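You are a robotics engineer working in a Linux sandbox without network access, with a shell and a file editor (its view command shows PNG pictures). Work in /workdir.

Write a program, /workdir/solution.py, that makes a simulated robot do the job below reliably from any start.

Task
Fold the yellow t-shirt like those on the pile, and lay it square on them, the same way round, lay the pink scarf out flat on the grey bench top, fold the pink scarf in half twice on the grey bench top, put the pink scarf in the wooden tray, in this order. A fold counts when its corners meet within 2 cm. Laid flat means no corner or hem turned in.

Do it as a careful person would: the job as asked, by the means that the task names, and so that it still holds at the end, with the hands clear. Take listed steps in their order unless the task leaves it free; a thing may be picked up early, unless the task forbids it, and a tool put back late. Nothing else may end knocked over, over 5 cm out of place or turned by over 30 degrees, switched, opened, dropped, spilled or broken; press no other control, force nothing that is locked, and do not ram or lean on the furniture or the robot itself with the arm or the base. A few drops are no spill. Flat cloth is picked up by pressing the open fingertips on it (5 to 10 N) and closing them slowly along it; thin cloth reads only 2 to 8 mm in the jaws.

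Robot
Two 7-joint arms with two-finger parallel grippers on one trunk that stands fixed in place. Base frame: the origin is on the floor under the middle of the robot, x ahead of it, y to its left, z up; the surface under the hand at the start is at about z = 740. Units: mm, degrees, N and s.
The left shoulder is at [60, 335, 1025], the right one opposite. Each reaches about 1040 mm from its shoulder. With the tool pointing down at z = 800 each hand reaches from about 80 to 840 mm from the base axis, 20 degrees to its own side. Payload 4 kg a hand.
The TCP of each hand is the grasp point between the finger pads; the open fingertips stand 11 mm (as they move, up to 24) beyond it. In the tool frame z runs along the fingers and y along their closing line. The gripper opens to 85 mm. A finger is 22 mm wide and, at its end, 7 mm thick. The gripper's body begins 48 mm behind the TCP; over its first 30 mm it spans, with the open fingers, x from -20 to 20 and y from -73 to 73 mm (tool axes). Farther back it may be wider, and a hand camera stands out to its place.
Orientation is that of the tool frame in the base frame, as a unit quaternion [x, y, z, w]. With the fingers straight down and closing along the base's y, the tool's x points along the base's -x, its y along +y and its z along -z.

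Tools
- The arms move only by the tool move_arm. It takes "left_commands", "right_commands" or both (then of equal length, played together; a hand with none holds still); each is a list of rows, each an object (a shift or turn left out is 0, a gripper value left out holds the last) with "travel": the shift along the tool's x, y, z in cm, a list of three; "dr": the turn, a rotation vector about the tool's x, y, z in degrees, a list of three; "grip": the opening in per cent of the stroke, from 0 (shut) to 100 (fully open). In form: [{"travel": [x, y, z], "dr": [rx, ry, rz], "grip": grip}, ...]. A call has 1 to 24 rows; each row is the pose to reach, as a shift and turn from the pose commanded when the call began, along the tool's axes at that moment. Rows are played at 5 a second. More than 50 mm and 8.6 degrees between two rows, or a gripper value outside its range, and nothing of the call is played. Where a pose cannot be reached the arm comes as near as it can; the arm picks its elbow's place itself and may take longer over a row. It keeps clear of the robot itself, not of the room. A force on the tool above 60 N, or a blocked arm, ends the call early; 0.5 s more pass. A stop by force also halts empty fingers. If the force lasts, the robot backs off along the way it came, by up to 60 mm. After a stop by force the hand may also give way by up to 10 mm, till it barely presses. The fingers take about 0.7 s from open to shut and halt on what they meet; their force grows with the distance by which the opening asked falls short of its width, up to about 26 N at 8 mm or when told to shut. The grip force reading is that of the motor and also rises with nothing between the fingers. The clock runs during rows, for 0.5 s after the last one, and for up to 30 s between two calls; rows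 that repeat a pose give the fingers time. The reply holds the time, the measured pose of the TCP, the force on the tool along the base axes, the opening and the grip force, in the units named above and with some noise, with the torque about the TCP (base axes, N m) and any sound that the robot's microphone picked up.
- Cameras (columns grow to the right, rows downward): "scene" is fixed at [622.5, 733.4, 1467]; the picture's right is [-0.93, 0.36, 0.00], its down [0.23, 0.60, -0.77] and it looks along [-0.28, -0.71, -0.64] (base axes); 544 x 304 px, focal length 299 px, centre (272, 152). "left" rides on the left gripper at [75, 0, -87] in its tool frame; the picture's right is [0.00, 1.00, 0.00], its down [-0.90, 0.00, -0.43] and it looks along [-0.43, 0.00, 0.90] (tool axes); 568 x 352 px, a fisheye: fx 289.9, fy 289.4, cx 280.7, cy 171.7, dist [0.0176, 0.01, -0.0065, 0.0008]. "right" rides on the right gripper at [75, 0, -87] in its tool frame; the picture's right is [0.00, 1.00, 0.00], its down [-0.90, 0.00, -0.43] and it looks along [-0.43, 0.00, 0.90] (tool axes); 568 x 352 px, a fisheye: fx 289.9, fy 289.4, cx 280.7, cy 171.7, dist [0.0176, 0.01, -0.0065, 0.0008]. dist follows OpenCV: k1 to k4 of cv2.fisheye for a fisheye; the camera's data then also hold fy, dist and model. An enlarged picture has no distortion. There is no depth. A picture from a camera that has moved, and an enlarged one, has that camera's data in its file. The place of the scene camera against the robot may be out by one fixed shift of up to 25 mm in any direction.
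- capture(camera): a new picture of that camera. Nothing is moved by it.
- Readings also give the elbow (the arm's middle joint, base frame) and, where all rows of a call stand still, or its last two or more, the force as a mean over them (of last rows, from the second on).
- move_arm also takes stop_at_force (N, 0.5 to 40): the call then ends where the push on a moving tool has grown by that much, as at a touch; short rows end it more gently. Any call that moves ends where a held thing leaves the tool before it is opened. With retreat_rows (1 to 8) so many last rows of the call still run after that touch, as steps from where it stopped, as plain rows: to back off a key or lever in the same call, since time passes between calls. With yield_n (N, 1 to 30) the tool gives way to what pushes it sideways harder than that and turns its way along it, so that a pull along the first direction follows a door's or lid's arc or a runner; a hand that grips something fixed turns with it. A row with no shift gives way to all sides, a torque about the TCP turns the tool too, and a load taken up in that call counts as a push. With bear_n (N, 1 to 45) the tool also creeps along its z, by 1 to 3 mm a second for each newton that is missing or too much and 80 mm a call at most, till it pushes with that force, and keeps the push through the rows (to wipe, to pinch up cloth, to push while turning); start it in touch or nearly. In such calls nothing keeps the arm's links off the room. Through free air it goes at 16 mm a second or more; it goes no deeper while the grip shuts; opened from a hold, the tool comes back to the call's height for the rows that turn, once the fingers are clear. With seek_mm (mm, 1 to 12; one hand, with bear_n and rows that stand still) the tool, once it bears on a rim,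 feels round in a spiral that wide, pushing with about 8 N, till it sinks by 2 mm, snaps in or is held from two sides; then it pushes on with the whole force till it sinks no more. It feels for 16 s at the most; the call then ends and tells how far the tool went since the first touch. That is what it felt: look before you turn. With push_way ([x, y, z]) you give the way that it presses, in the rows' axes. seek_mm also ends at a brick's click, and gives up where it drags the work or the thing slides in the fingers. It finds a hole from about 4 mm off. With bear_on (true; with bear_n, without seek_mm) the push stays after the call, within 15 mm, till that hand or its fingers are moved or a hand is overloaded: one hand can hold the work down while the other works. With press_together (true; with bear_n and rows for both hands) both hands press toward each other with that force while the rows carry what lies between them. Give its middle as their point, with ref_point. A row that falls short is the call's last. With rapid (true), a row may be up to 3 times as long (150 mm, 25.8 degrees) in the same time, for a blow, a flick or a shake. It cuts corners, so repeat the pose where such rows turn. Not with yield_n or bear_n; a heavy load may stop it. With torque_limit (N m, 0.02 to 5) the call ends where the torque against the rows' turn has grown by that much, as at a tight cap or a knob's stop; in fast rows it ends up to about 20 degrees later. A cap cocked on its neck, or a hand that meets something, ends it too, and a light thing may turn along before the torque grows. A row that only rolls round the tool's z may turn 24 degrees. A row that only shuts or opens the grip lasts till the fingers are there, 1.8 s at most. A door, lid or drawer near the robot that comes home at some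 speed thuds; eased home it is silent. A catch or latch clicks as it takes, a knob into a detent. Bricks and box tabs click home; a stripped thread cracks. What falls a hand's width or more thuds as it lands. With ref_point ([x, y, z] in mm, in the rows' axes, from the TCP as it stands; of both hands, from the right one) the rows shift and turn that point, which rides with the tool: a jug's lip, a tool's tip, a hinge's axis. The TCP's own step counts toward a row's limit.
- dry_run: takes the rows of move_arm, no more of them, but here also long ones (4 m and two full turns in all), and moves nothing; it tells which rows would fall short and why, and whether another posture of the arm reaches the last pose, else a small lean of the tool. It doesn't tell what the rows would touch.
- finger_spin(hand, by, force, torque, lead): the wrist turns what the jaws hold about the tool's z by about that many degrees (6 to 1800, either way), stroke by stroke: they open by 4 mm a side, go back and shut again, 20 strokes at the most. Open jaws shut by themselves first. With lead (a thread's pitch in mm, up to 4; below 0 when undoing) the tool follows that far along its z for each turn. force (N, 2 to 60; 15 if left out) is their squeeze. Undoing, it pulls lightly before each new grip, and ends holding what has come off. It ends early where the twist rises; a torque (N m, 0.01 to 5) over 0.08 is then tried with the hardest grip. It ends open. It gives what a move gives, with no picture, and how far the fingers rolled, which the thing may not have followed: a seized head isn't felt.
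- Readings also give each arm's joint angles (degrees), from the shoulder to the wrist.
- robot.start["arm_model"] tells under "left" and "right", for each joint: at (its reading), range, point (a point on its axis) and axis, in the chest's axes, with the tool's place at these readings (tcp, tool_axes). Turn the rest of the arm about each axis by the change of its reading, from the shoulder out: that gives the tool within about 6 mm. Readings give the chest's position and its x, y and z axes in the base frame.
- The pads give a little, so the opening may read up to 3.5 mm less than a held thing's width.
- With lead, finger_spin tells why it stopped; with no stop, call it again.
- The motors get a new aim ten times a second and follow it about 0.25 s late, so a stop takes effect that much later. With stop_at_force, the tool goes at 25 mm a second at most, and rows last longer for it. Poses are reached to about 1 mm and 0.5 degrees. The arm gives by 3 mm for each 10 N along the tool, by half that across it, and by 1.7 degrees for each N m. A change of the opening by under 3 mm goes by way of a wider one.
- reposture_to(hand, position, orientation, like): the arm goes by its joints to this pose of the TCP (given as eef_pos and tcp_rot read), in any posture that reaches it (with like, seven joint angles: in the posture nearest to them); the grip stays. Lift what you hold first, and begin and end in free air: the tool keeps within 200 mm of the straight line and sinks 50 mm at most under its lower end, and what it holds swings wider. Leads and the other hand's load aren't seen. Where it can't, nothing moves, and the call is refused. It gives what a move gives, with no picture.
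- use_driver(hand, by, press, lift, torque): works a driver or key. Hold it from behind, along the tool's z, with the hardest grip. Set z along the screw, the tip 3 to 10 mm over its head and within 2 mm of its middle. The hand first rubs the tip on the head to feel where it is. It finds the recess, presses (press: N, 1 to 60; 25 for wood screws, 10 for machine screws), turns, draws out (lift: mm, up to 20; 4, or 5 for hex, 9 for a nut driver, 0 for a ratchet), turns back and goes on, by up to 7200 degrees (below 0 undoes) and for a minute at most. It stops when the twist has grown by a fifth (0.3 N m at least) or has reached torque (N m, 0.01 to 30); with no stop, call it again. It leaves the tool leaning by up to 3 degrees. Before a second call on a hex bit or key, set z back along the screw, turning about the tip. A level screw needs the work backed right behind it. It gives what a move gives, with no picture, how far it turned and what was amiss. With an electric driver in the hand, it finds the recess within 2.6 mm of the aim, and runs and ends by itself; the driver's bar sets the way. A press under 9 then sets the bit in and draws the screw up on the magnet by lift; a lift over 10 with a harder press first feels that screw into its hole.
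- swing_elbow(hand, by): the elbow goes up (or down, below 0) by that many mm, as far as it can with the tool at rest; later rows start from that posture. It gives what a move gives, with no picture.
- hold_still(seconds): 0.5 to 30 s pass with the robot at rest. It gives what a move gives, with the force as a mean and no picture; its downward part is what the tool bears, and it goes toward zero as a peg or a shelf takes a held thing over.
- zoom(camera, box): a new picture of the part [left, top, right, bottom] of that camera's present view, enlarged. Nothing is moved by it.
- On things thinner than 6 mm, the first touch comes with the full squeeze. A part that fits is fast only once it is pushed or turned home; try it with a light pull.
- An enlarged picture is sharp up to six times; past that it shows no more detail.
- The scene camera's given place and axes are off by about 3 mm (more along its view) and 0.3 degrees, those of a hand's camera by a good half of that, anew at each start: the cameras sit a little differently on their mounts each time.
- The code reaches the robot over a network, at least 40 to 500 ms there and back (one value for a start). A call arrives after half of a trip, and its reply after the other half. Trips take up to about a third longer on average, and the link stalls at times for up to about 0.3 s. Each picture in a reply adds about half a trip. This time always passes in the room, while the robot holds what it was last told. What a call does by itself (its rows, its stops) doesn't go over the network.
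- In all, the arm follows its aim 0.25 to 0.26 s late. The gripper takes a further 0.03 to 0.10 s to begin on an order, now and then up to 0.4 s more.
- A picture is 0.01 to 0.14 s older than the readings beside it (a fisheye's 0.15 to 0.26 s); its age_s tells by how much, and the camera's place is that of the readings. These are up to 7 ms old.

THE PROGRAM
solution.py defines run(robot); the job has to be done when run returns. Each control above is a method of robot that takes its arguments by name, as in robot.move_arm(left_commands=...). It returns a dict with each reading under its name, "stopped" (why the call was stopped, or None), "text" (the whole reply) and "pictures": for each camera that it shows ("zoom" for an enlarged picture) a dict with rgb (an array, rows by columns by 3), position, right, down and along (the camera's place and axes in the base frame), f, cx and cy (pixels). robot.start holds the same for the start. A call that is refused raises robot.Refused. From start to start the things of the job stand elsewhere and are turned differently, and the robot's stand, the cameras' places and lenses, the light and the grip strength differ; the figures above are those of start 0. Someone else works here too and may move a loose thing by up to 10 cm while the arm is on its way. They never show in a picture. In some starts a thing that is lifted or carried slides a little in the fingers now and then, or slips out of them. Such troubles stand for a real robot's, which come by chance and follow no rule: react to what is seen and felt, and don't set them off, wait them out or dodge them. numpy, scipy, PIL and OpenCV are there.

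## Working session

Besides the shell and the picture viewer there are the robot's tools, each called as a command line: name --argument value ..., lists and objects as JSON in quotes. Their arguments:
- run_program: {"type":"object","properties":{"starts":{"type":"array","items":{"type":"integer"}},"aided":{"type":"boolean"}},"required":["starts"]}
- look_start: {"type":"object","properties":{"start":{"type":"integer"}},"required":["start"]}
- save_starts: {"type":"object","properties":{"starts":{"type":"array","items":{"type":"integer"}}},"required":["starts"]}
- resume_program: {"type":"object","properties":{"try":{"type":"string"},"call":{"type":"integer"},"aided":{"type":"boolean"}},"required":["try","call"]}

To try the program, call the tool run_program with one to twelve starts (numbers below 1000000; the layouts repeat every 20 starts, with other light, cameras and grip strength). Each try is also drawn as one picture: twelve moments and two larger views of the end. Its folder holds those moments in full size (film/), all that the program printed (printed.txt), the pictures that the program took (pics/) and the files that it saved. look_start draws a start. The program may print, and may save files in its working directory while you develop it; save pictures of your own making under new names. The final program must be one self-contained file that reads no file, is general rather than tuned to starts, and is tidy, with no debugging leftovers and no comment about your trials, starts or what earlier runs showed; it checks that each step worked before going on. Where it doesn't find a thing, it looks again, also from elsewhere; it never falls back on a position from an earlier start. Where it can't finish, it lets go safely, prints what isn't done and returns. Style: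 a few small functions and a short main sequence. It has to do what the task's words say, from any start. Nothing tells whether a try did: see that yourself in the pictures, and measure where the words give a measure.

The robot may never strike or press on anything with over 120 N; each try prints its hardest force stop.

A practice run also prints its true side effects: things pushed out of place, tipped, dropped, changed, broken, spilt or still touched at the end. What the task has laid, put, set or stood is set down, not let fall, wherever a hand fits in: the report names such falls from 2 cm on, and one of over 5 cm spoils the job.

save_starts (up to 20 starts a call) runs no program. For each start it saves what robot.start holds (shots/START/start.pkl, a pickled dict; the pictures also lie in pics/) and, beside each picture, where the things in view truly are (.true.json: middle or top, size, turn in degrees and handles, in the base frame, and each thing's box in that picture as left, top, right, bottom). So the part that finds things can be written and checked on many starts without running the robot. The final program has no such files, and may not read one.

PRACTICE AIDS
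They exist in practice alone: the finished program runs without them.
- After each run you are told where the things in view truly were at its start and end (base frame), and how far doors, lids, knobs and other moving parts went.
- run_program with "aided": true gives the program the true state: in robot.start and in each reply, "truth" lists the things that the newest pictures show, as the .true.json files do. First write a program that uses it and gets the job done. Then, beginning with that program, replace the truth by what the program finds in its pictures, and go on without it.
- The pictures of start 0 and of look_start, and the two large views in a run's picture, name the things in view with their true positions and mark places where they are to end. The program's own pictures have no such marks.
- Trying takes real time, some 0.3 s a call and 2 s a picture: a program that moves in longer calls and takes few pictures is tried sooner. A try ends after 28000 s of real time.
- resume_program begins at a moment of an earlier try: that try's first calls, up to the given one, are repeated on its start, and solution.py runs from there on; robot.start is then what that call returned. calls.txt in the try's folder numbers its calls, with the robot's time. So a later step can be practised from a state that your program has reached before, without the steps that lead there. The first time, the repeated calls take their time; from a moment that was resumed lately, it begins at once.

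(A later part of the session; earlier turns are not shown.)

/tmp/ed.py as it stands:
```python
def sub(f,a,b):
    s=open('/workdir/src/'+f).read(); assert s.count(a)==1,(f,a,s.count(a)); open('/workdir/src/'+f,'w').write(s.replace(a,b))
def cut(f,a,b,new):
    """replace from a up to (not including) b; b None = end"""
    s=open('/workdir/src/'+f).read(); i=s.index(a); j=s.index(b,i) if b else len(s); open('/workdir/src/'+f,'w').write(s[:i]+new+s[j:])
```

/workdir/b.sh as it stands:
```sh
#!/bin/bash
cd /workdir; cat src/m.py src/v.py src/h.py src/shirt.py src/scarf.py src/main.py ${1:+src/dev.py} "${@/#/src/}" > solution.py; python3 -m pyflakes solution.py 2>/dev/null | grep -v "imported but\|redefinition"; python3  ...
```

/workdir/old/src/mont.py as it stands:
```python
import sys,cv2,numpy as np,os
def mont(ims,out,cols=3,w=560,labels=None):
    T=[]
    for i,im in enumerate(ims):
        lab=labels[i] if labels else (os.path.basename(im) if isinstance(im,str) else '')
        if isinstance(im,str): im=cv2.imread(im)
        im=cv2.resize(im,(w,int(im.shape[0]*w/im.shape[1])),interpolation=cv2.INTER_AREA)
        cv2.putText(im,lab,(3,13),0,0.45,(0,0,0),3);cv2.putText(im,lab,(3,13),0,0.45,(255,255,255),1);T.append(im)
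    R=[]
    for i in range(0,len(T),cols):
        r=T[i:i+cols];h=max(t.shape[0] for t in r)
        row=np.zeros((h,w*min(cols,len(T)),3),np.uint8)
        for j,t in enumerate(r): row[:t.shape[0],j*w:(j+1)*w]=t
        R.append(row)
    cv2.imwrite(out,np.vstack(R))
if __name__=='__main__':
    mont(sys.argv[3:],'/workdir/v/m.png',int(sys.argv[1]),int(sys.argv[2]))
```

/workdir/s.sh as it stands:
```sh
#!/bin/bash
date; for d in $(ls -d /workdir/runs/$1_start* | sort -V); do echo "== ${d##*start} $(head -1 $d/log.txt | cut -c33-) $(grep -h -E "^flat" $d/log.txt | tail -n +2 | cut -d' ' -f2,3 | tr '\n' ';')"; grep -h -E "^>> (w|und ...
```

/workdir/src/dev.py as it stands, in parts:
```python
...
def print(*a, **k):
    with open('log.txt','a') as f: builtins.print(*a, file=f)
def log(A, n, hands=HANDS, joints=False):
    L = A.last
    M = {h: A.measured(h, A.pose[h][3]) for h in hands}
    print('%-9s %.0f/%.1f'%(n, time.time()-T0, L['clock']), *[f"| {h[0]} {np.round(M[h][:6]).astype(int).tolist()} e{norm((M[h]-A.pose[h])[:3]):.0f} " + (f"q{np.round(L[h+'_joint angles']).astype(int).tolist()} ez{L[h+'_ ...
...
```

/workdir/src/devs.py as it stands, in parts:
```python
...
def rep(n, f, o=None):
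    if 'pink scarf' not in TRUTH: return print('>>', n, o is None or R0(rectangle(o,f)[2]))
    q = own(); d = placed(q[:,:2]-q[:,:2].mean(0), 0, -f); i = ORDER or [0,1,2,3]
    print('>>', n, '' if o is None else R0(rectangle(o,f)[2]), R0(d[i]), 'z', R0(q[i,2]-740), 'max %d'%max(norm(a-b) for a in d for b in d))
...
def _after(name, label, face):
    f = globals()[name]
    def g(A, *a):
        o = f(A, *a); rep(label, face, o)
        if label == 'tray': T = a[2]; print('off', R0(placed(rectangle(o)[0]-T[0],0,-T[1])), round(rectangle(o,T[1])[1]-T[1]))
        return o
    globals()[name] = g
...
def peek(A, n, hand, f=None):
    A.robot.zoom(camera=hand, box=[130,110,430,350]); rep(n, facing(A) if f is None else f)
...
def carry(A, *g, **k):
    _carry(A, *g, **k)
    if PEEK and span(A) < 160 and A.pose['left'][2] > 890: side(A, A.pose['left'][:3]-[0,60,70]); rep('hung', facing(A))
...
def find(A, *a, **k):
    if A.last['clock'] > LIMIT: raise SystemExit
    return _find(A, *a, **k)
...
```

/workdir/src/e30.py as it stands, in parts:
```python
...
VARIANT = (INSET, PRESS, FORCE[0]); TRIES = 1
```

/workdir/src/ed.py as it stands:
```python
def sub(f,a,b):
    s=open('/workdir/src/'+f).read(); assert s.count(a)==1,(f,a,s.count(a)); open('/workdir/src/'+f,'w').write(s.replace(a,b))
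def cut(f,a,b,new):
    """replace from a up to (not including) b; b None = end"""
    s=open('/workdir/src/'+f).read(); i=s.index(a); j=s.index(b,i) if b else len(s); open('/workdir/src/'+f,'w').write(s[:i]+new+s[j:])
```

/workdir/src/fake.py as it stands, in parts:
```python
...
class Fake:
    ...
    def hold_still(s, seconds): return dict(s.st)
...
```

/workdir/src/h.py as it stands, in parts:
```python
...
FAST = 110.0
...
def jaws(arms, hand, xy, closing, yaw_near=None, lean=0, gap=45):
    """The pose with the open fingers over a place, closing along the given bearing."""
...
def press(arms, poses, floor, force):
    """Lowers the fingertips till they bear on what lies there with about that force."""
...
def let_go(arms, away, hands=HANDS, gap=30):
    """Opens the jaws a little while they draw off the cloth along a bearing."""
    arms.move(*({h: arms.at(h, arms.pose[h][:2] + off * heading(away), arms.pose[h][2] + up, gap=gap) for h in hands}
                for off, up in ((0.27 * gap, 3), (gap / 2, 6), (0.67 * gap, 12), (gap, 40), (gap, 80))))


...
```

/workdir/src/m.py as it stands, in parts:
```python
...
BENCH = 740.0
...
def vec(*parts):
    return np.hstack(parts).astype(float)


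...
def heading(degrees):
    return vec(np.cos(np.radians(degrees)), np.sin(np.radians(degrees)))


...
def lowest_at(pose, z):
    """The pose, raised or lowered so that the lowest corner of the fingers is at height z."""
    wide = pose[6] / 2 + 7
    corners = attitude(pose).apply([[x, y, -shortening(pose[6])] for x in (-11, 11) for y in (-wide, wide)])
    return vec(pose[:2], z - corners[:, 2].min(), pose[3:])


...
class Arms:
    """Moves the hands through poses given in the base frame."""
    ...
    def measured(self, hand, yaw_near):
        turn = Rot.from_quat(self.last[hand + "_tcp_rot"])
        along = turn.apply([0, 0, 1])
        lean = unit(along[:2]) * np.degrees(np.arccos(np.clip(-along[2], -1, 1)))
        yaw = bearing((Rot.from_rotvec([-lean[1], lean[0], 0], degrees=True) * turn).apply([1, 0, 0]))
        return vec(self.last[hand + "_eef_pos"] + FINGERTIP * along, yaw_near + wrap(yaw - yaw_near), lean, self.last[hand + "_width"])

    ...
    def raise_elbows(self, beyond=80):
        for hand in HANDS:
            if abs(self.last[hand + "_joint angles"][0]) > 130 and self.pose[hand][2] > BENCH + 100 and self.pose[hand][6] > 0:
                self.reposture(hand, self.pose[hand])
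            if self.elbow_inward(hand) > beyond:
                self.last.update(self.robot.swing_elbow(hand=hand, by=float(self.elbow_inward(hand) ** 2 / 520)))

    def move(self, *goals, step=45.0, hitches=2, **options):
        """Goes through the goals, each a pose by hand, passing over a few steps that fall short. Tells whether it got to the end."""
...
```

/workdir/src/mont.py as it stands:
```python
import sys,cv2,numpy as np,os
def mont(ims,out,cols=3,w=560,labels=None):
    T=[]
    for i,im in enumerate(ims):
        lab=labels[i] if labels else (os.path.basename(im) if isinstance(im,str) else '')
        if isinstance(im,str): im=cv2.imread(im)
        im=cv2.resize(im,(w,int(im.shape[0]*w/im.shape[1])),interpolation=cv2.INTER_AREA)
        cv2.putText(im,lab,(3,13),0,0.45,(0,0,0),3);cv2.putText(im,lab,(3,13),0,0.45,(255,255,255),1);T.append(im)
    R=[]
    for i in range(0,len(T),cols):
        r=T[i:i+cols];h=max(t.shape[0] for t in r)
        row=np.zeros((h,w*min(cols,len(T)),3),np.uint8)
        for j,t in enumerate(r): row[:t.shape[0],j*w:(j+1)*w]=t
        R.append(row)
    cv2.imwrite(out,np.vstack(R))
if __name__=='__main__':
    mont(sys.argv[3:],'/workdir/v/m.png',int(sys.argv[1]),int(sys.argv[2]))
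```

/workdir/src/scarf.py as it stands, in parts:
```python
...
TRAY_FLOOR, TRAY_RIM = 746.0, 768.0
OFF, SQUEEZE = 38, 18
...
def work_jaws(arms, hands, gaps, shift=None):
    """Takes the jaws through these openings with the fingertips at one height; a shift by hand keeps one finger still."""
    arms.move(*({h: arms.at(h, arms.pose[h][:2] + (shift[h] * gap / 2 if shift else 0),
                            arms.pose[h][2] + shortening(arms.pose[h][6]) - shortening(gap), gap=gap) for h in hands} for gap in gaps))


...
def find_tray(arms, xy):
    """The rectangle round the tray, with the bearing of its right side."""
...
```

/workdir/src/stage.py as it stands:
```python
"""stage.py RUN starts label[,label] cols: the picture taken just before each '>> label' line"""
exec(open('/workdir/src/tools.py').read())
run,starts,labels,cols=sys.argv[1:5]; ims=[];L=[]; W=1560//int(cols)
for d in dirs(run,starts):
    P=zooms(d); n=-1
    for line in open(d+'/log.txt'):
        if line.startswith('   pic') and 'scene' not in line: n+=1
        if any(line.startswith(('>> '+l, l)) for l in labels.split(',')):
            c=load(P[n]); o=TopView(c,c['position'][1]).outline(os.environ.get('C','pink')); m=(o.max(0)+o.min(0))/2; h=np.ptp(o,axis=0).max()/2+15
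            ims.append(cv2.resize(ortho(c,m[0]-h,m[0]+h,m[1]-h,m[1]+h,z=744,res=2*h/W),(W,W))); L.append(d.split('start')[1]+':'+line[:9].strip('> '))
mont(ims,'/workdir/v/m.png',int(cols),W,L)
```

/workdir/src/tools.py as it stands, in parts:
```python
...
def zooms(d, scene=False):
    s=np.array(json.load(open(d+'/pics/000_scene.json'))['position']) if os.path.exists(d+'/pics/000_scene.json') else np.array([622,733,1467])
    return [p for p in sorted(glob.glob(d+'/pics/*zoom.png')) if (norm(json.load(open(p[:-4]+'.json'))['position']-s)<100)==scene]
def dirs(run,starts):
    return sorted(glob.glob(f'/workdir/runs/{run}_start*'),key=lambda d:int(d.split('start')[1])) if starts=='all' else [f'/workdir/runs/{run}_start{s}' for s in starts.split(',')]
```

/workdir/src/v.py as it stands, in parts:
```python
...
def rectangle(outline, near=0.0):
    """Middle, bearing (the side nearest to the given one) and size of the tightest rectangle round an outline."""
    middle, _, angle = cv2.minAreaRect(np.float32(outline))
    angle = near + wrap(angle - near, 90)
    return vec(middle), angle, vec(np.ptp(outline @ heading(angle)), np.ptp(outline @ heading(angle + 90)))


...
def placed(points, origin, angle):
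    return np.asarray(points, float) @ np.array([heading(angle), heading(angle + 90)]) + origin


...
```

```bash
cd /workdir; cat > src/w3.py <<'E'
import sys,glob,re
for run in sys.argv[1:]:
  for d in sorted(glob.glob(f'/workdir/runs/{run}_start*'),key=lambda d:int(d.split('start')[1])):
    t=open(d+'/log.txt').read()
    if '>> tray' not in t or '>> square' not in t: continue
    v=t.split('\n')[0].split('variant')[1].replace("'",'')
    t=t[t.rindex('>> square',0,t.index('>> tray')):]
    ws=[m[0][0]+m[2]+('F'+m[1] if m[0] in('shut','scoop') else '') for m in re.findall(r'^(shut|scoop|pinch|carry) .*?F\[.*?(-?\d+)\] w([\d.]+)',t[:t.index('>> tray')],re.M)]
    a=re.search(r'>> square \S+ (\S+)',t)[1]; b=re.search(r'>> tray (\S+ \S+) z \S+ (max \d+)\noff (.*)',t)
    print(d.split('/')[-1].replace('_start',' '),v[:18],' '.join(ws),'top',eval(a)[3],'=>',*b.groups())
E
python3 src/w3.py 030 031 033 035; python3 src/stage.py 035 132,133,135,137,139,138,141,164 tray 4
```

```text
030 62  25 18 2 s12.4F5 p12.0 c12.0 top [-3, 0] => [182,172] [[-4,9],[9,-6],[8,-4],[-12,1]] max 22 [-22,5] -11
030 63  38 18 0 s10.9F6 p2.6 c2.6 top [-4, -4] => [174,177] [[0,3],[2,2],[4,-2],[-5,-4]] max 9 [-19,15] -4
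030 64  25 26 1 s6.1F14 p2.3 c2.3 top [-9, -2] => [180,168] [[6,8],[6,6],[7,-8],[-18,-5]] max 27 [-16,8] -3
030 65  38 26 2 s3.3F3 p2.8 c2.8 top [3, -3] => [176,173] [[-2,2],[-1,0],[2,1],[1,-2]] max 5 [-22,10] -7
030 67  38 18 1 s3.2F5 p3.2 c3.2 top [1, 0] => [173,172] [[-1,1],[1,-2],[1,2],[0,0]] max 4 [-21,10] -7
030 68  25 26 2 s0.0F0 s32.0F1 s7.1F9 p7.1 c7.1 top [-27, -60] => [216,182] [[-6,-47],[26,74],[15,28],[-35,-55]] max 141 [31,-12] 13
030 69  38 26 0 s2.0F6 p1.8 c1.8 top [1, -8] => [194,178] [[-11,13],[-9,9],[24,-15],[-3,-6]] max 44 [-30,-5] -11
030 76  38 18 2 s2.6F5 p2.6 c2.6 top [-5, 2] => [177,174] [[-1,3],[6,0],[8,-2],[-14,-1]] max 22 [-18,12] -6
031 95  (48, 2) s2.4F6 p2.4 c2.4 top [1, 0] => [175,179] [[2,4],[4,0],[4,-4],[-11,-1]] max 15 [3,-13] -13
031 98  (38, 2) s3.3F2 p3.3 c2.7 top [9, 6] => [182,187] [[-10,15],[10,-6],[8,-7],[-9,-3]] max 29 [-4,-1] -14
031 101  (48, 2) s2.9F3 p2.9 c2.9 top [2, 0] => [174,172] [[-2,1],[0,-2],[2,1],[0,0]] max 3 [6,-5] -9
031 102  (38, 0) s11.3F6 p10.9 c10.9 top [0, 1] => [183,175] [[-5,10],[10,-9],[10,-6],[-14,6]] max 27 [7,-11] -14
031 105  (48, 0) s2.7F3 p2.7 c2.7 top [3, -2] => [178,169] [[-1,7],[4,2],[6,0],[-8,-9]] max 17 [1,-9] -11
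031 128  (38, 2) s3.4F4 p3.1 c3.1 top [0, -1] => [178,176] [[-3,-5],[4,-1],[6,4],[-8,3]] max 13 [-5,6] 7
033 109  {scoop: 1, rel: 0 s8.2F3 p3.3 c3.3 top [4, -4] => [173,174] [[-3,5],[1,1],[3,-1],[-1,-4]] max 9 [2,-11] -11
033 110  {scoop: 0, rel: 1 s12.4F3 p12.1 c12.1 top [2, 0] => [174,174] [[-1,3],[2,0],[4,-3],[-6,-1]] max 10 [-8,-10] -10
033 112  {scoop: 0, rel: 0 s3.3F5 p3.3 c3.3 top [2, -2] => [174,172] [[-1,3],[0,0],[2,0],[-1,-2]] max 5 [2,-5] -8
033 114  {scoop: 0, rel: 1 s3.1F4 p3.1 c3.1 top [3, 0] => [175,171] [[0,3],[2,2],[2,0],[-4,-5]] max 8 [-9,-7] -11
033 116  {scoop: 0, rel: 0 s7.8F12 p3.9 c4.6 top [-8, 4] => [177,174] [[-2,3],[3,-2],[4,-4],[-5,2]] max 10 [-4,-6] -13
033 118  {scoop: 0, rel: 1 s11.6F5 p10.6 c10.6 top [4, 0] => [179,174] [[0,0],[6,-4],[6,-6],[-12,9]] max 24 [0,-11] -18
033 119  {scoop: 1, rel: 1 s2.3F4 p2.3 c2.3 top [1, 0] => [179,171] [[-1,5],[6,0],[8,-2],[-14,-4]] max 22 [4,-3] -7
035 132  (12, 7, 0) s10.2F8 p2.5 c2.5 top [3, 1] => [178,174] [[-2,5],[2,0],[6,-1],[-6,-4]] max 11 [-16,4] -7
035 133  (7, 7, 0) s2.5F3 p2.5 c2.5 top [3, 0] => [178,172] [[-1,7],[5,3],[7,-2],[-10,-7]] max 18 [-3,-5] -7
035 134  (10, 13, 0) s3.8F9 p3.1 c3.1 top [6, 0] => [179,194] [[-6,16],[3,-1],[5,-10],[-2,-6]] max 28 [-4,-11] -15
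035 135  (12, 7, 0) s2.8F4 p2.8 c2.8 top [4, 0] => [174,171] [[-2,3],[0,-2],[2,-1],[0,-1]] max 5 [0,-6] -11
035 136  (7, 7, 0) s4.5F16 p2.6 c2.9 top [3, 0] => [174,170] [[-5,3],[1,-1],[4,-1],[1,0]] max 9 [-3,-6] -10
035 137  (10, 13, 0) s12.4F6 p8.0 c8.9 top [0, 0] => [186,173] [[3,3],[9,-5],[10,-9],[-21,10]] max 36 [-3,-9] -10
035 138  (12, 7, 0) s3.2F8 p2.8 c2.8 top [3, -2] => [177,174] [[-2,6],[2,1],[4,0],[-4,-6]] max 12 [-6,-7] -11
035 139  (7, 7, 0) s11.2F10 p9.3 c9.3 top [-2, -4] => [179,176] [[1,5],[8,-1],[9,-7],[-17,3]] max 27 [2,-15] -19
035 141  (12, 7, 2) s3.6F8 p2.8 c2.8 top [-1, -1] => [175,172] [[-1,3],[4,-1],[4,-1],[-7,-1]] max 11 [-3,-10] -14
035 143  (10, 13, 2) s3.3F4 p3.0 c3.0 top [-2, 0] => [179,173] [[-5,3],[3,-3],[3,-2],[-2,1]] max 10 [0,-4] -8
035 164  (10, 13, 0) s3.0F3 p3.0 c3.0 top [4, -2] => [174,173] [[-1,5],[2,2],[3,-1],[-4,-7]] max 12 [-6,-6] -8
```

View /workdir/v/m.png

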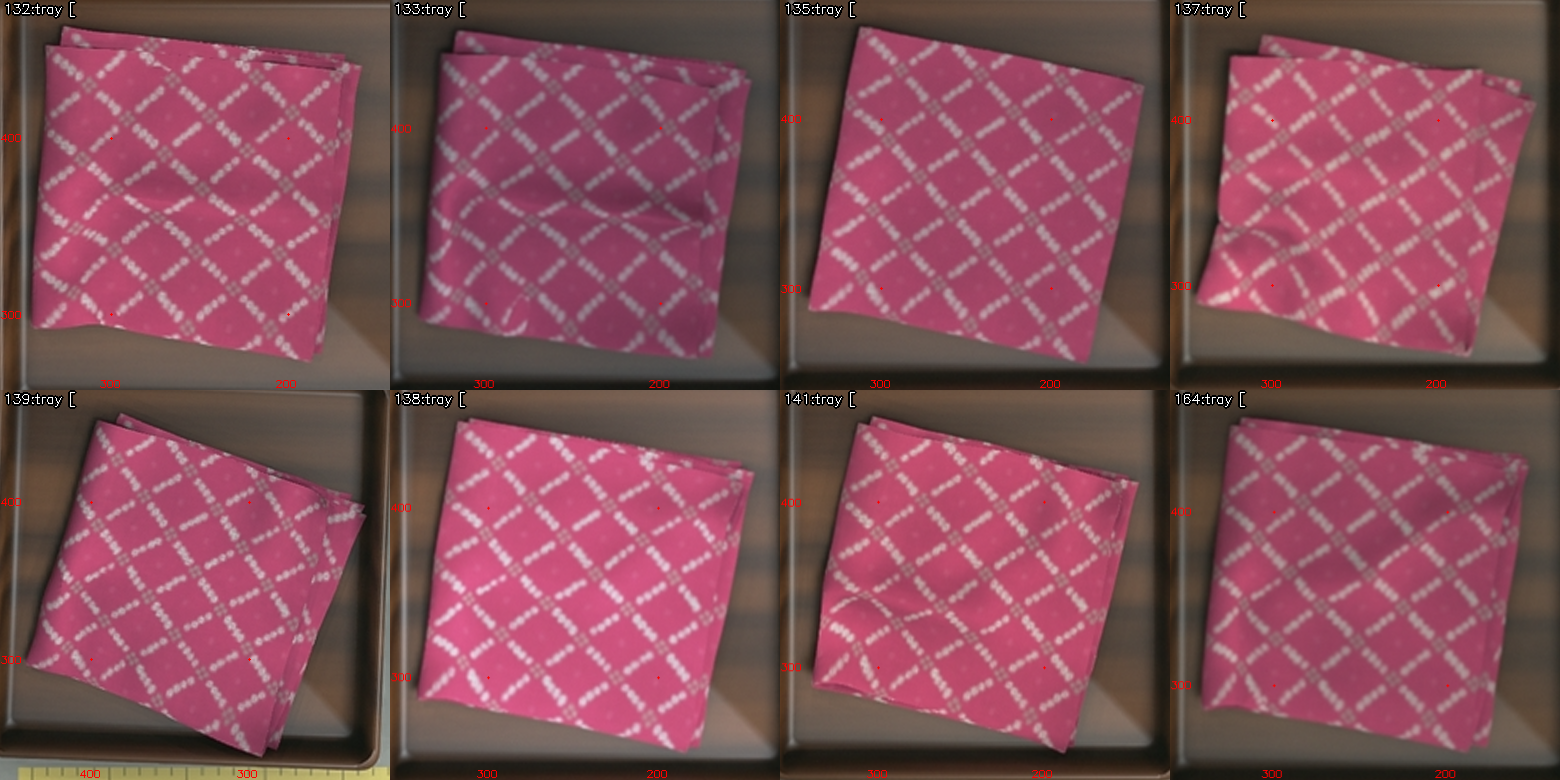

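```bash
cd /workdir; cat > src/peek.py <<'E'
"""peek.py RUN starts label cols [crop x0 y0 x1 y1 as fractions]: raw picture before each '>> label' line"""
exec(open('/workdir/src/tools.py').read())
run,starts,labels,cols=sys.argv[1:5]; ims=[];L=[]; W=1560//int(cols); c=list(map(float,sys.argv[5:9])) or [0,0,1,1]
for d in dirs(run,starts):
    P=zooms(d); n=-1
    for line in open(d+'/log.txt'):
        if line.startswith('   pic') and 'scene' not in line: n+=1
        if any(line.startswith('>> '+l) for l in labels.split(',')):
            im=cv2.imread(P[n]); h,w=im.shape[:2]; ims.append(im[int(c[1]*h):int(c[3]*h),int(c[0]*w):int(c[2]*w)]); L.append(d.split('start')[1]+':'+line[:12].strip('> '))
mont(ims,'/workdir/v/m.png',int(cols),W,L)
E
python3 src/peek.py 033 109,110,112,114,116,118,119 lifted 4 0.15 0.1 0.85 0.8
```

```text
(no output)
```

View /workdir/v/m.png

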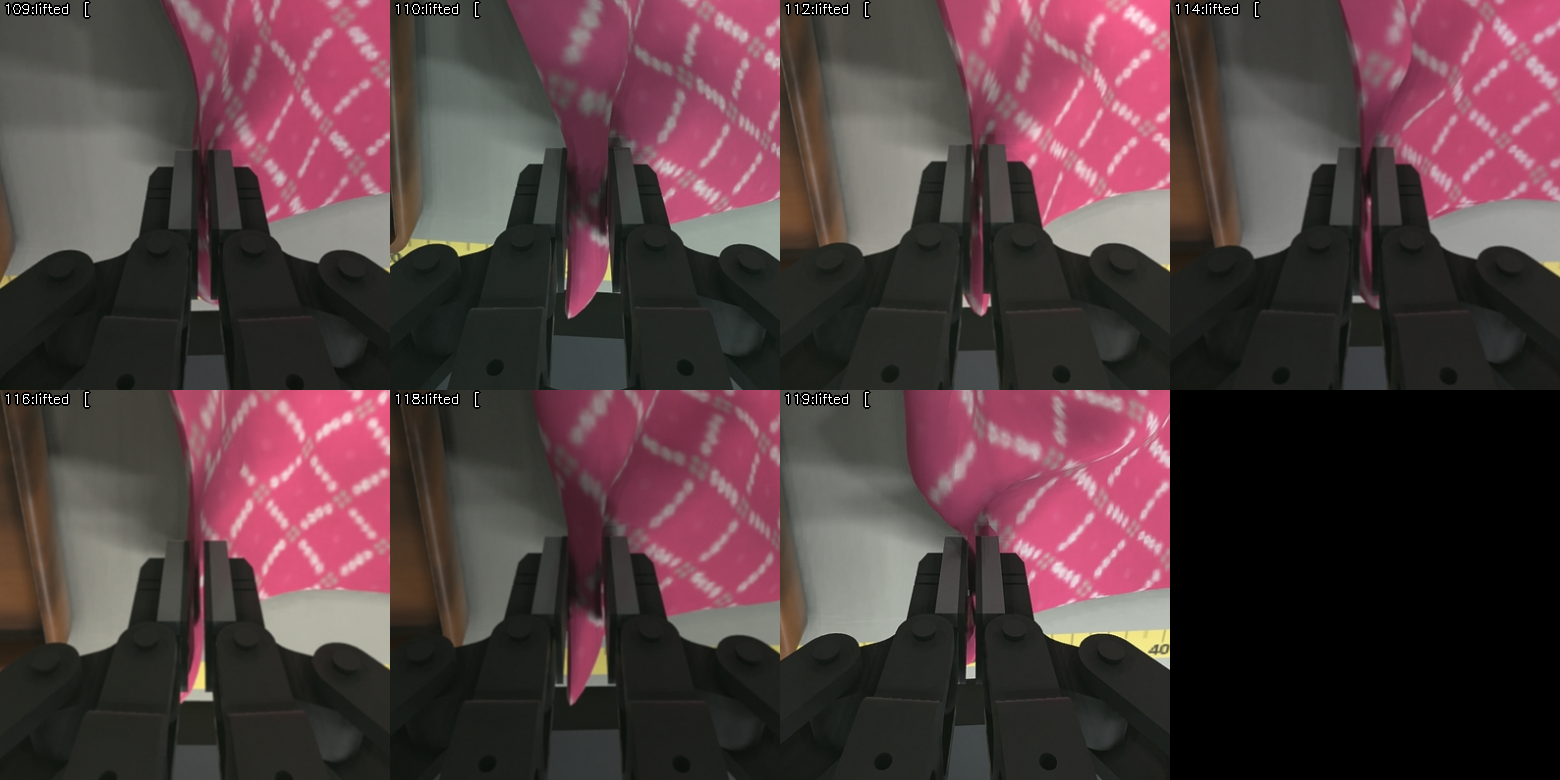

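```bash
cd /workdir; grep -v truth runs/035_start139/log.txt | tail -14 | cut -c1-130; tail -14 runs/035_start139/calls.txt | tr '\n' ';'
cat > src/e31.py <<'E'
def _run(robot):
    A = Arms(robot); tray = find_tray(A, vec(363,339))
    middle, face, size = rectangle(find(A, "pink", vec(363,90), 300, hand="left")[0], -90)
    xy = placed([15 - size[0] / 2, -OFF], middle, face)
    for lean, at in ((0,xy),(3,xy),(6,xy),(9,xy),(0,xy+heading(face+90)*170)):
        p = jaws(A, 'left', at, face, 0, lean*heading(face))
        A.move({'left': A.at('left', z=BENCH+40)}, {'left': lowest_at(p, BENCH+40)})
        for F in (6, 14):
            press(A, {'left': p}, BENCH, F); r = robot.hold_still(seconds=0.5)
            print('>>', lean, np.round(A.measured('left',0),1).tolist(), r['left_force'], r['left_wrist_torque'])
E
./b.sh devs.py e31.py
```

```text
   pic 73 zoom left
>> square [172,171] [[-7,0],[3,2],[5,0],[-2,-4]] z [1,2,2,14] max 12
   pic 75 zoom left
   pic 77 zoom left
   pic 83 zoom left
   pic 85 zoom left
shut      953/207.4 | l [325, 163, 742, -2, 0, -2] e4 F[0, 2, 10] w11.2 el-116 q-84
pinch     969/208.7 | l [323, 163, 801, -2, 0, -2] e3 F[1, 0, 0] w9.3 el-134 q-72
carry     1015/212.2 | l [335, 409, 757, -2, 0, 0] e1 F[0, -1, -1] w9.3 el-129 q-41
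let_go    1029/213.9 | l [336, 429, 838, -2, 0, 0] e1 F[0, 0, 0] w20.4 el-143 q-19 | r [452, -334, 1040, 0, 0, 0] e3 F[1, 0, 0] w8
   pic 95 zoom left
>> tray [179,176] [[1,5],[8,-1],[9,-7],[-17,3]] z [7,10,11,20] max 27
off [2,-15] -19
Wed Dec 23 00:57:26 2026
82 195.4 s move_arm;83 195.6 s zoom;84 198.9 s move_arm;85 199.1 s zoom;86 200.8 s move_arm;87 201.6 s move_arm;88 204.3 s move_arm;89 205.3 s move_arm;90 207.4 s move_arm;91 208.7 s move_arm;92 212.2 s move_arm;93 213.9 s move_arm;94 216.2 s move_arm;95 216.3 s zoom;
```

resume_program --try "035_start139" --call 85 --aided true

```text
start 139: the program ran to its end; ended at 261 s after 37 calls; force stops 0; side effects: none; picture: runs/036_start139/film.png
truly, at the start (base frame, mm): yellow t-shirt middle [622.0, -476.0, 774.0], its own corners (two of the hem, then the upper outer ends) [[559.0, -474.0, 742.0], [615.0, -474.0, 741.0], [656.0, -572.0, 741.0], [567.0, -394.0, 741.0]], the middle of its top edge [706.0, -492.0, 745.0], 20% lying open; pink scarf middle [643.0, 384.0, 757.0], its own corners [[676.0, 350.0, 741.0], [706.0, 464.0, 741.0], [545.0, 471.0, 741.0], [535.0, 269.0, 741.0]], 37% lying open; grey bench top top [598.0, -60.0, 740.0], turned 90.0 degrees; wooden tray top [363.0, 339.0, 746.0], turned -92.0 degrees; wooden tray middle [363.0, 339.0, 754.0], turned -92.0 degrees
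truly, at the end (base frame, mm): yellow t-shirt middle [622.0, -476.0, 774.0], its own corners (two of the hem, then the upper outer ends) [[559.0, -474.0, 742.0], [615.0, -474.0, 741.0], [656.0, -572.0, 741.0], [567.0, -394.0, 741.0]], the middle of its top edge [706.0, -492.0, 745.0], 20% lying open; pink scarf middle [364.0, 91.0, 743.0], its own corners [[439.0, 8.0, 742.0], [438.0, 6.0, 743.0], [434.0, 13.0, 754.0], [440.0, 18.0, 741.0]], 26% lying open; grey bench top top [598.0, -60.0, 740.0], turned 90.0 degrees; wooden tray top [363.0, 339.0, 746.0], turned -92.0 degrees; wooden tray middle [363.0, 339.0, 754.0], turned -92.0 degrees; folded teal t-shirt middle [365.0, -482.0, 771.0], turned -78.0 degrees; folded green t-shirt middle [375.0, -470.0, 750.0], turned -81.0 degrees
```

```bash
cd /workdir; grep ">>\|!" runs/036_start139/log.txt | cut -c1-200
```

```text
>> 0 [325.8, 160.8, 739.4, -1.7, 0.2, -0.3, 45.3] [-0.4, -0.2, 7.6] [-0.2, 0.01, 0.0]
>> 0 [326.6, 158.9, 738.1, -1.7, 0.4, -0.7, 46.7] [-0.8, -2.6, 14.6] [-0.26, 0.1, -0.03]
>> 3 [326.2, 162.0, 738.8, -1.7, -0.2, -2.6, 45.6] [-0.4, 0.4, 5.0] [0.06, 0.0, -0.01]
>> 3 [326.1, 162.3, 738.6, -1.6, -0.1, -2.5, 45.6] [-1.9, 1.1, 11.5] [0.18, 0.04, 0.04]
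>> 6 [325.8, 161.9, 740.4, -1.6, -0.2, -6.1, 45.7] [-0.4, 1.1, 5.4] [0.15, 0.05, 0.01]
>> 6 [326.5, 164.0, 739.2, -1.6, -0.1, -5.3, 46.4] [0.2, 3.7, 12.8] [0.4, -0.01, 0.0]
>> 9 [326.0, 162.2, 741.3, -1.5, -0.3, -8.8, 45.6] [-0.8, -0.3, 5.3] [0.1, -0.03, 0.0]
>> 9 [326.3, 163.6, 741.3, -1.5, -0.2, -8.5, 46.3] [-1.4, 3.7, 10.7] [0.36, 0.03, 0.0]
>> 0 [495.5, 157.2, 737.4, -1.5, 0.1, -0.0, 45.5] [-1.2, 0.9, 5.9] [0.06, 0.09, -0.04]
>> 0 [496.9, 156.3, 737.4, -1.5, 0.1, 0.1, 46.1] [-3.3, 0.7, 14.4] [0.09, 0.14, 0.03]
```

```bash
cd /workdir
python3 - <<'E'
exec(open('src/ed.py').read())
sub('scarf.py','(shift[h] * gap / 2 if shift else 0)','(shift[h] * (gap - arms.pose[h][6]) / 2 if shift else 0)')
E
cat > src/tr.py <<'E'
def scoop(A, xy, face, depth, gap, lean, force, over, n):
    p = jaws(A, 'left', xy + (depth-gap/2)*heading(face), face, 0, lean*heading(face), gap)
    A.move({'left': lowest_at(p, BENCH+60)}, step=FAST); A.raise_elbows()
    press(A, {'left': p}, BENCH, force)
    work_jaws(A, ['left'], [*np.linspace(gap,0,n+1)[1:],0,0,0], {'left': -over*heading(face)}); log(A,'scoop',['left'])
    A.move({'left': A.at('left', z=BENCH+60)}, step=25); log(A,'pinch',['left'])
def put_in_tray(arms, side, packet, tray):
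    middle, face, size = packet
    scoop(arms, placed([-size[0] / 2, -OFF * side], middle, face), face, *SC)
    peek(arms, 'lifted', 'left', face)
    yaw = arms.pose["left"][3] + tray[1] - face
    path = ((138, 79), (62, 74), (2, 49), (-48, 26), (-68, 11))
    carry(arms, *({"left": arms.at("left", placed([ahead, (6 - OFF) * side], *tray[:2]), TRAY_FLOOR + z, yaw, 0)} for ahead, z in path), step=25)
    let_go(arms, tray[1] + 180, ["left"], 20)
    return find(arms, "pink", tray[0], 300, hand="left", z=TRAY_FLOOR + 4)[0]
_after('put_in_tray','tray',-90)
def nextvar(V):
    i = int(open('/workdir/cnt').read()) if os.path.exists('/workdir/cnt') else 0
    return V[(int(os.path.basename(os.getcwd())[:3])-i) % len(V)]
E
cat > src/e31.py <<'E'
V = [(37,45,0.5,14,1.2,5),(37,45,0.5,14,1.2,2),(25,33,0.5,14,1.2,3),(52,60,0.5,14,1.2,5)]
SC = VARIANT = V[(int(os.path.basename(os.getcwd())[:3])-37) % len(V)]
def _run(robot):
    A = Arms(robot); tray = (vec(363,339), -92, vec(240,240))
    o = find(A, "pink", vec(363,90), 300, hand="left")[0]; rep('square', -90, o)
    put_in_tray(A, 1, rectangle(o, -90), tray)
E
./b.sh devs.py tr.py e31.py
```

```text
(no output)
```

resume_program --try "035_start139" --call 85 --aided true

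```text
start 139: the program ran to its end; ended at 222 s after 13 calls; force stops 0; side effects: none; picture: runs/037_start139/film.png
truly, at the start (base frame, mm): yellow t-shirt middle [622.0, -476.0, 774.0], its own corners (two of the hem, then the upper outer ends) [[559.0, -474.0, 742.0], [615.0, -474.0, 741.0], [656.0, -572.0, 741.0], [567.0, -394.0, 741.0]], the middle of its top edge [706.0, -492.0, 745.0], 20% lying open; pink scarf middle [643.0, 384.0, 757.0], its own corners [[676.0, 350.0, 741.0], [706.0, 464.0, 741.0], [545.0, 471.0, 741.0], [535.0, 269.0, 741.0]], 37% lying open; grey bench top top [598.0, -60.0, 740.0], turned 90.0 degrees; wooden tray top [363.0, 339.0, 746.0], turned -92.0 degrees; wooden tray middle [363.0, 339.0, 754.0], turned -92.0 degrees
truly, at the end (base frame, mm): yellow t-shirt middle [622.0, -476.0, 774.0], its own corners (two of the hem, then the upper outer ends) [[559.0, -474.0, 742.0], [615.0, -474.0, 741.0], [656.0, -572.0, 741.0], [567.0, -394.0, 741.0]], the middle of its top edge [706.0, -492.0, 745.0], 20% lying open; pink scarf middle [356.0, 337.0, 750.0], its own corners [[412.0, 237.0, 750.0], [405.0, 236.0, 751.0], [432.0, 267.0, 754.0], [417.0, 245.0, 747.0]], 26% lying open; grey bench top top [598.0, -60.0, 740.0], turned 90.0 degrees; wooden tray top [363.0, 339.0, 746.0], turned -92.0 degrees; wooden tray middle [363.0, 339.0, 754.0], turned -92.0 degrees
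```

resume_program --try "035_start139" --call 85 --aided true

```text
start 139: the program ran to its end; ended at 222 s after 13 calls; force stops 0; side effects: none; picture: runs/038_start139/film.png
truly, at the start (base frame, mm): yellow t-shirt middle [622.0, -476.0, 774.0], its own corners (two of the hem, then the upper outer ends) [[559.0, -474.0, 742.0], [615.0, -474.0, 741.0], [656.0, -572.0, 741.0], [567.0, -394.0, 741.0]], the middle of its top edge [706.0, -492.0, 745.0], 20% lying open; pink scarf middle [643.0, 384.0, 757.0], its own corners [[676.0, 350.0, 741.0], [706.0, 464.0, 741.0], [545.0, 471.0, 741.0], [535.0, 269.0, 741.0]], 37% lying open; grey bench top top [598.0, -60.0, 740.0], turned 90.0 degrees; wooden tray top [363.0, 339.0, 746.0], turned -92.0 degrees; wooden tray middle [363.0, 339.0, 754.0], turned -92.0 degrees
truly, at the end (base frame, mm): yellow t-shirt middle [622.0, -476.0, 774.0], its own corners (two of the hem, then the upper outer ends) [[559.0, -474.0, 742.0], [615.0, -474.0, 741.0], [656.0, -572.0, 741.0], [567.0, -394.0, 741.0]], the middle of its top edge [706.0, -492.0, 745.0], 20% lying open; pink scarf middle [359.0, 340.0, 750.0], its own corners [[420.0, 242.0, 751.0], [415.0, 240.0, 752.0], [446.0, 283.0, 753.0], [425.0, 251.0, 747.0]], 27% lying open; grey bench top top [598.0, -60.0, 740.0], turned 90.0 degrees; wooden tray top [363.0, 339.0, 746.0], turned -92.0 degrees; wooden tray middle [363.0, 339.0, 754.0], turned -92.0 degrees
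```

resume_program --try "035_start139" --call 85 --aided true

```text
start 139: the program ran to its end; ended at 222 s after 13 calls; force stops 0; side effects: none; picture: runs/039_start139/film.png
truly, at the start (base frame, mm): yellow t-shirt middle [622.0, -476.0, 774.0], its own corners (two of the hem, then the upper outer ends) [[559.0, -474.0, 742.0], [615.0, -474.0, 741.0], [656.0, -572.0, 741.0], [567.0, -394.0, 741.0]], the middle of its top edge [706.0, -492.0, 745.0], 20% lying open; pink scarf middle [643.0, 384.0, 757.0], its own corners [[676.0, 350.0, 741.0], [706.0, 464.0, 741.0], [545.0, 471.0, 741.0], [535.0, 269.0, 741.0]], 37% lying open; grey bench top top [598.0, -60.0, 740.0], turned 90.0 degrees; wooden tray top [363.0, 339.0, 746.0], turned -92.0 degrees; wooden tray middle [363.0, 339.0, 754.0], turned -92.0 degrees
truly, at the end (base frame, mm): yellow t-shirt middle [622.0, -476.0, 774.0], its own corners (two of the hem, then the upper outer ends) [[559.0, -474.0, 742.0], [615.0, -474.0, 741.0], [656.0, -572.0, 741.0], [567.0, -394.0, 741.0]], the middle of its top edge [706.0, -492.0, 745.0], 20% lying open; pink scarf middle [359.0, 335.0, 749.0], its own corners [[425.0, 244.0, 749.0], [422.0, 243.0, 749.0], [421.0, 250.0, 759.0], [426.0, 248.0, 747.0]], 26% lying open; grey bench top top [598.0, -60.0, 740.0], turned 90.0 degrees; wooden tray top [363.0, 339.0, 746.0], turned -92.0 degrees; wooden tray middle [363.0, 339.0, 754.0], turned -92.0 degrees
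```

resume_program --try "035_start139" --call 85 --aided true

```text
start 139: the program ran to its end; ended at 223 s after 13 calls; force stops 0; side effects: none; picture: runs/040_start139/film.png
truly, at the start (base frame, mm): yellow t-shirt middle [622.0, -476.0, 774.0], its own corners (two of the hem, then the upper outer ends) [[559.0, -474.0, 742.0], [615.0, -474.0, 741.0], [656.0, -572.0, 741.0], [567.0, -394.0, 741.0]], the middle of its top edge [706.0, -492.0, 745.0], 20% lying open; pink scarf middle [643.0, 384.0, 757.0], its own corners [[676.0, 350.0, 741.0], [706.0, 464.0, 741.0], [545.0, 471.0, 741.0], [535.0, 269.0, 741.0]], 37% lying open; grey bench top top [598.0, -60.0, 740.0], turned 90.0 degrees; wooden tray top [363.0, 339.0, 746.0], turned -92.0 degrees; wooden tray middle [363.0, 339.0, 754.0], turned -92.0 degrees
truly, at the end (base frame, mm): yellow t-shirt middle [622.0, -476.0, 774.0], its own corners (two of the hem, then the upper outer ends) [[559.0, -474.0, 742.0], [615.0, -474.0, 741.0], [656.0, -572.0, 741.0], [567.0, -394.0, 741.0]], the middle of its top edge [706.0, -492.0, 745.0], 20% lying open; pink scarf middle [365.0, 364.0, 749.0], its own corners [[431.0, 273.0, 749.0], [427.0, 273.0, 750.0], [426.0, 281.0, 759.0], [431.0, 276.0, 747.0]], 25% lying open; grey bench top top [598.0, -60.0, 740.0], turned 90.0 degrees; wooden tray top [363.0, 339.0, 746.0], turned -92.0 degrees; wooden tray middle [363.0, 339.0, 754.0], turned -92.0 degrees
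```

```bash
cd /workdir; python3 src/w3.py 037 038 039 040; python3 - <<'E'
exec(open('/workdir/src/tools.py').read())
ims=[]
for k in (-2,-1):
  for r in ('037','038','039','040'):
    im=cv2.imread(zooms(f'/workdir/runs/{r}_start139')[k]); h,w=im.shape[:2]; ims.append(im[int(.1*h):int(.8*h),int(.15*w):int(.85*w)] if k==-2 else im[int(.35*h):int(.85*h),int(.25*w):int(.75*w)])
mont(ims,'/workdir/v/m.png',4,380)
E
```

```text
037 139  (37, 45, 0.5, 14, s3.5F19 p2.7 c2.7 top [-7, 2] => [178,179] [[9,-5],[10,-12],[-21,16],[1,0]] max 41 [3,-4] -11
038 139  (37, 45, 0.5, 14, s2.7F19 p2.7 c2.7 top [-7, 2] => [178,183] [[12,-7],[14,-12],[-29,20],[3,-2]] max 53 [1,0] -7
039 139  (25, 33, 0.5, 14, s6.0F18 p4.1 c4.1 top [-7, 2] => [173,171] [[2,1],[3,-2],[-4,-2],[-2,2]] max 7 [1,-6] -7
040 139  (52, 60, 0.5, 14, s6.3F17 p6.3 c6.3 top [-7, 2] => [171,172] [[3,2],[3,-2],[-5,-3],[0,2]] max 9 [-29,-1] -7
```

View /workdir/v/m.png

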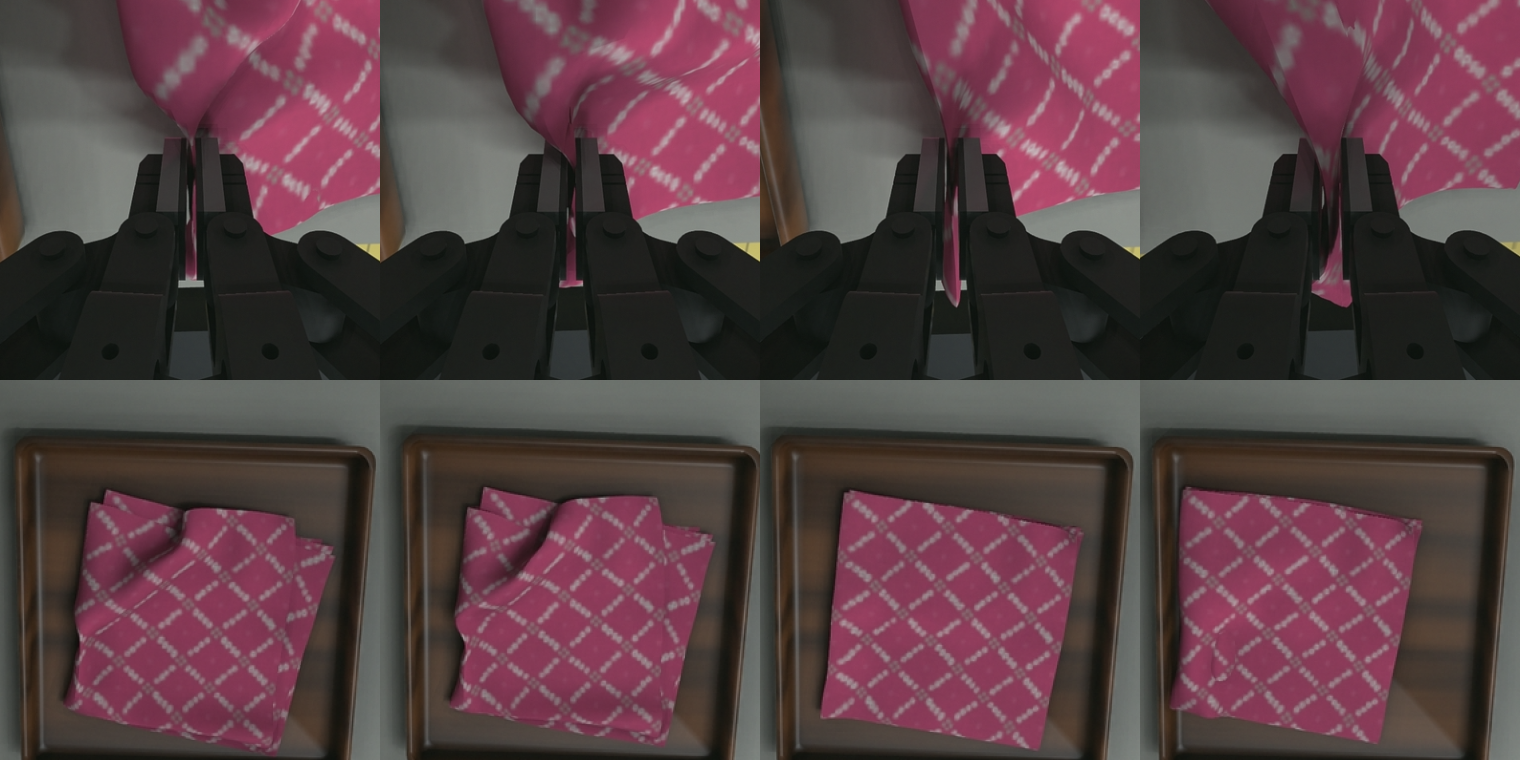

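```bash
cd /workdir; grep -v "truth" runs/035_start142/log.txt | sed -n '/>> fold1/,$p' | grep -v ">>" | sed 's/hand out of reach, approached as far as the arm can//g' | cut -c1-170 | head -22; sed -n 86,92p runs/035_start142/calls.txt | tr '\n' ';'; F=runs/035_start142/film; ls $F; python3 src/mont.py 2 780 $(ls $F/* | tail -2)
```

```text
shut      545/146.5 | r [484, -308, 742, -133, 0, 0] e1 F[0, 1, 2] w3.5 el20 q-125
   pic 60 zoom left
work_jaws_shut 607/154.2 | l [562, -224, 749, 47, -18, -32] e2 F[0, -1, 0] w4.1 el7 q-67 | r [463, -331, 758, -133, 0, 0] e0 F[0, 0, 0] w3.5 el22 q-123
   pic 67 zoom right
shut      730/177.1 | r [451, -318, 742, -134, 0, 0] e1 F[0, 0, 1] w2.0 el47 q-114
   pic 76 zoom right
shut      831/199.6 | r [450, -319, 742, -135, 0, 0] e2 F[0, 0, 0] w1.8 el69 q-108
   pic 86 zoom right
   ! 87 left : row 10 (row 10: the arm would meet the other arm; short by 33.0 mm and 5.0 degrees)
   ! 89 right : row 1
   ! 90 left : row 1 (row 1: the arm would meet the other arm; short by 35.0 mm and 4.0 degrees)
   ! 92 right : row 1
   ! 93 left : row 1 (row 1: the arm would meet the other arm; short by 35.0 mm and 4.0 degrees)
   ! 95 right : row 1
   ! 96 left : row 1 (row 1: the arm would meet the other arm; short by 33.0 mm and 2.0 degrees) right : row 1 (row 1: the arm would meet the other arm; short by 16.0 mm 
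   ! 98 right : row 1
   ! 99 left : row 1 (row 1: the arm would meet the other arm; short by 23.0 mm and 1.0 degrees) right : row 1 (row 1: the arm would meet the other arm; short by 18.0 mm 
MISHAP the scarf is out of reach
Not done: lay the scarf flat and fold it twice; put the folded scarf in the tray (the scarf is out of reach).
   ! 100 right : row 2 (row 2: the arm would meet the other arm; short by 31.0 mm and 0.0 degrees)
   ! 102 right : row 1
   ! 103 right : row 4 (row 4: the arm would meet the other arm; short by 40.0 mm and 0.0 degrees)
86 210.1 s zoom;87 215.6 s move_arm;88 216.8 s swing_elbow;89 218.0 s swing_elbow;90 219.1 s move_arm;91 220.3 s swing_elbow;92 221.5 s swing_elbow;00_0s.png
01_25s.png
02_43s.png
03_56s.png
04_75s.png
05_94s.png
06_111s.png
07_132s.png
08_159s.png
09_182s.png
10_217s.png
11_244s.png
```

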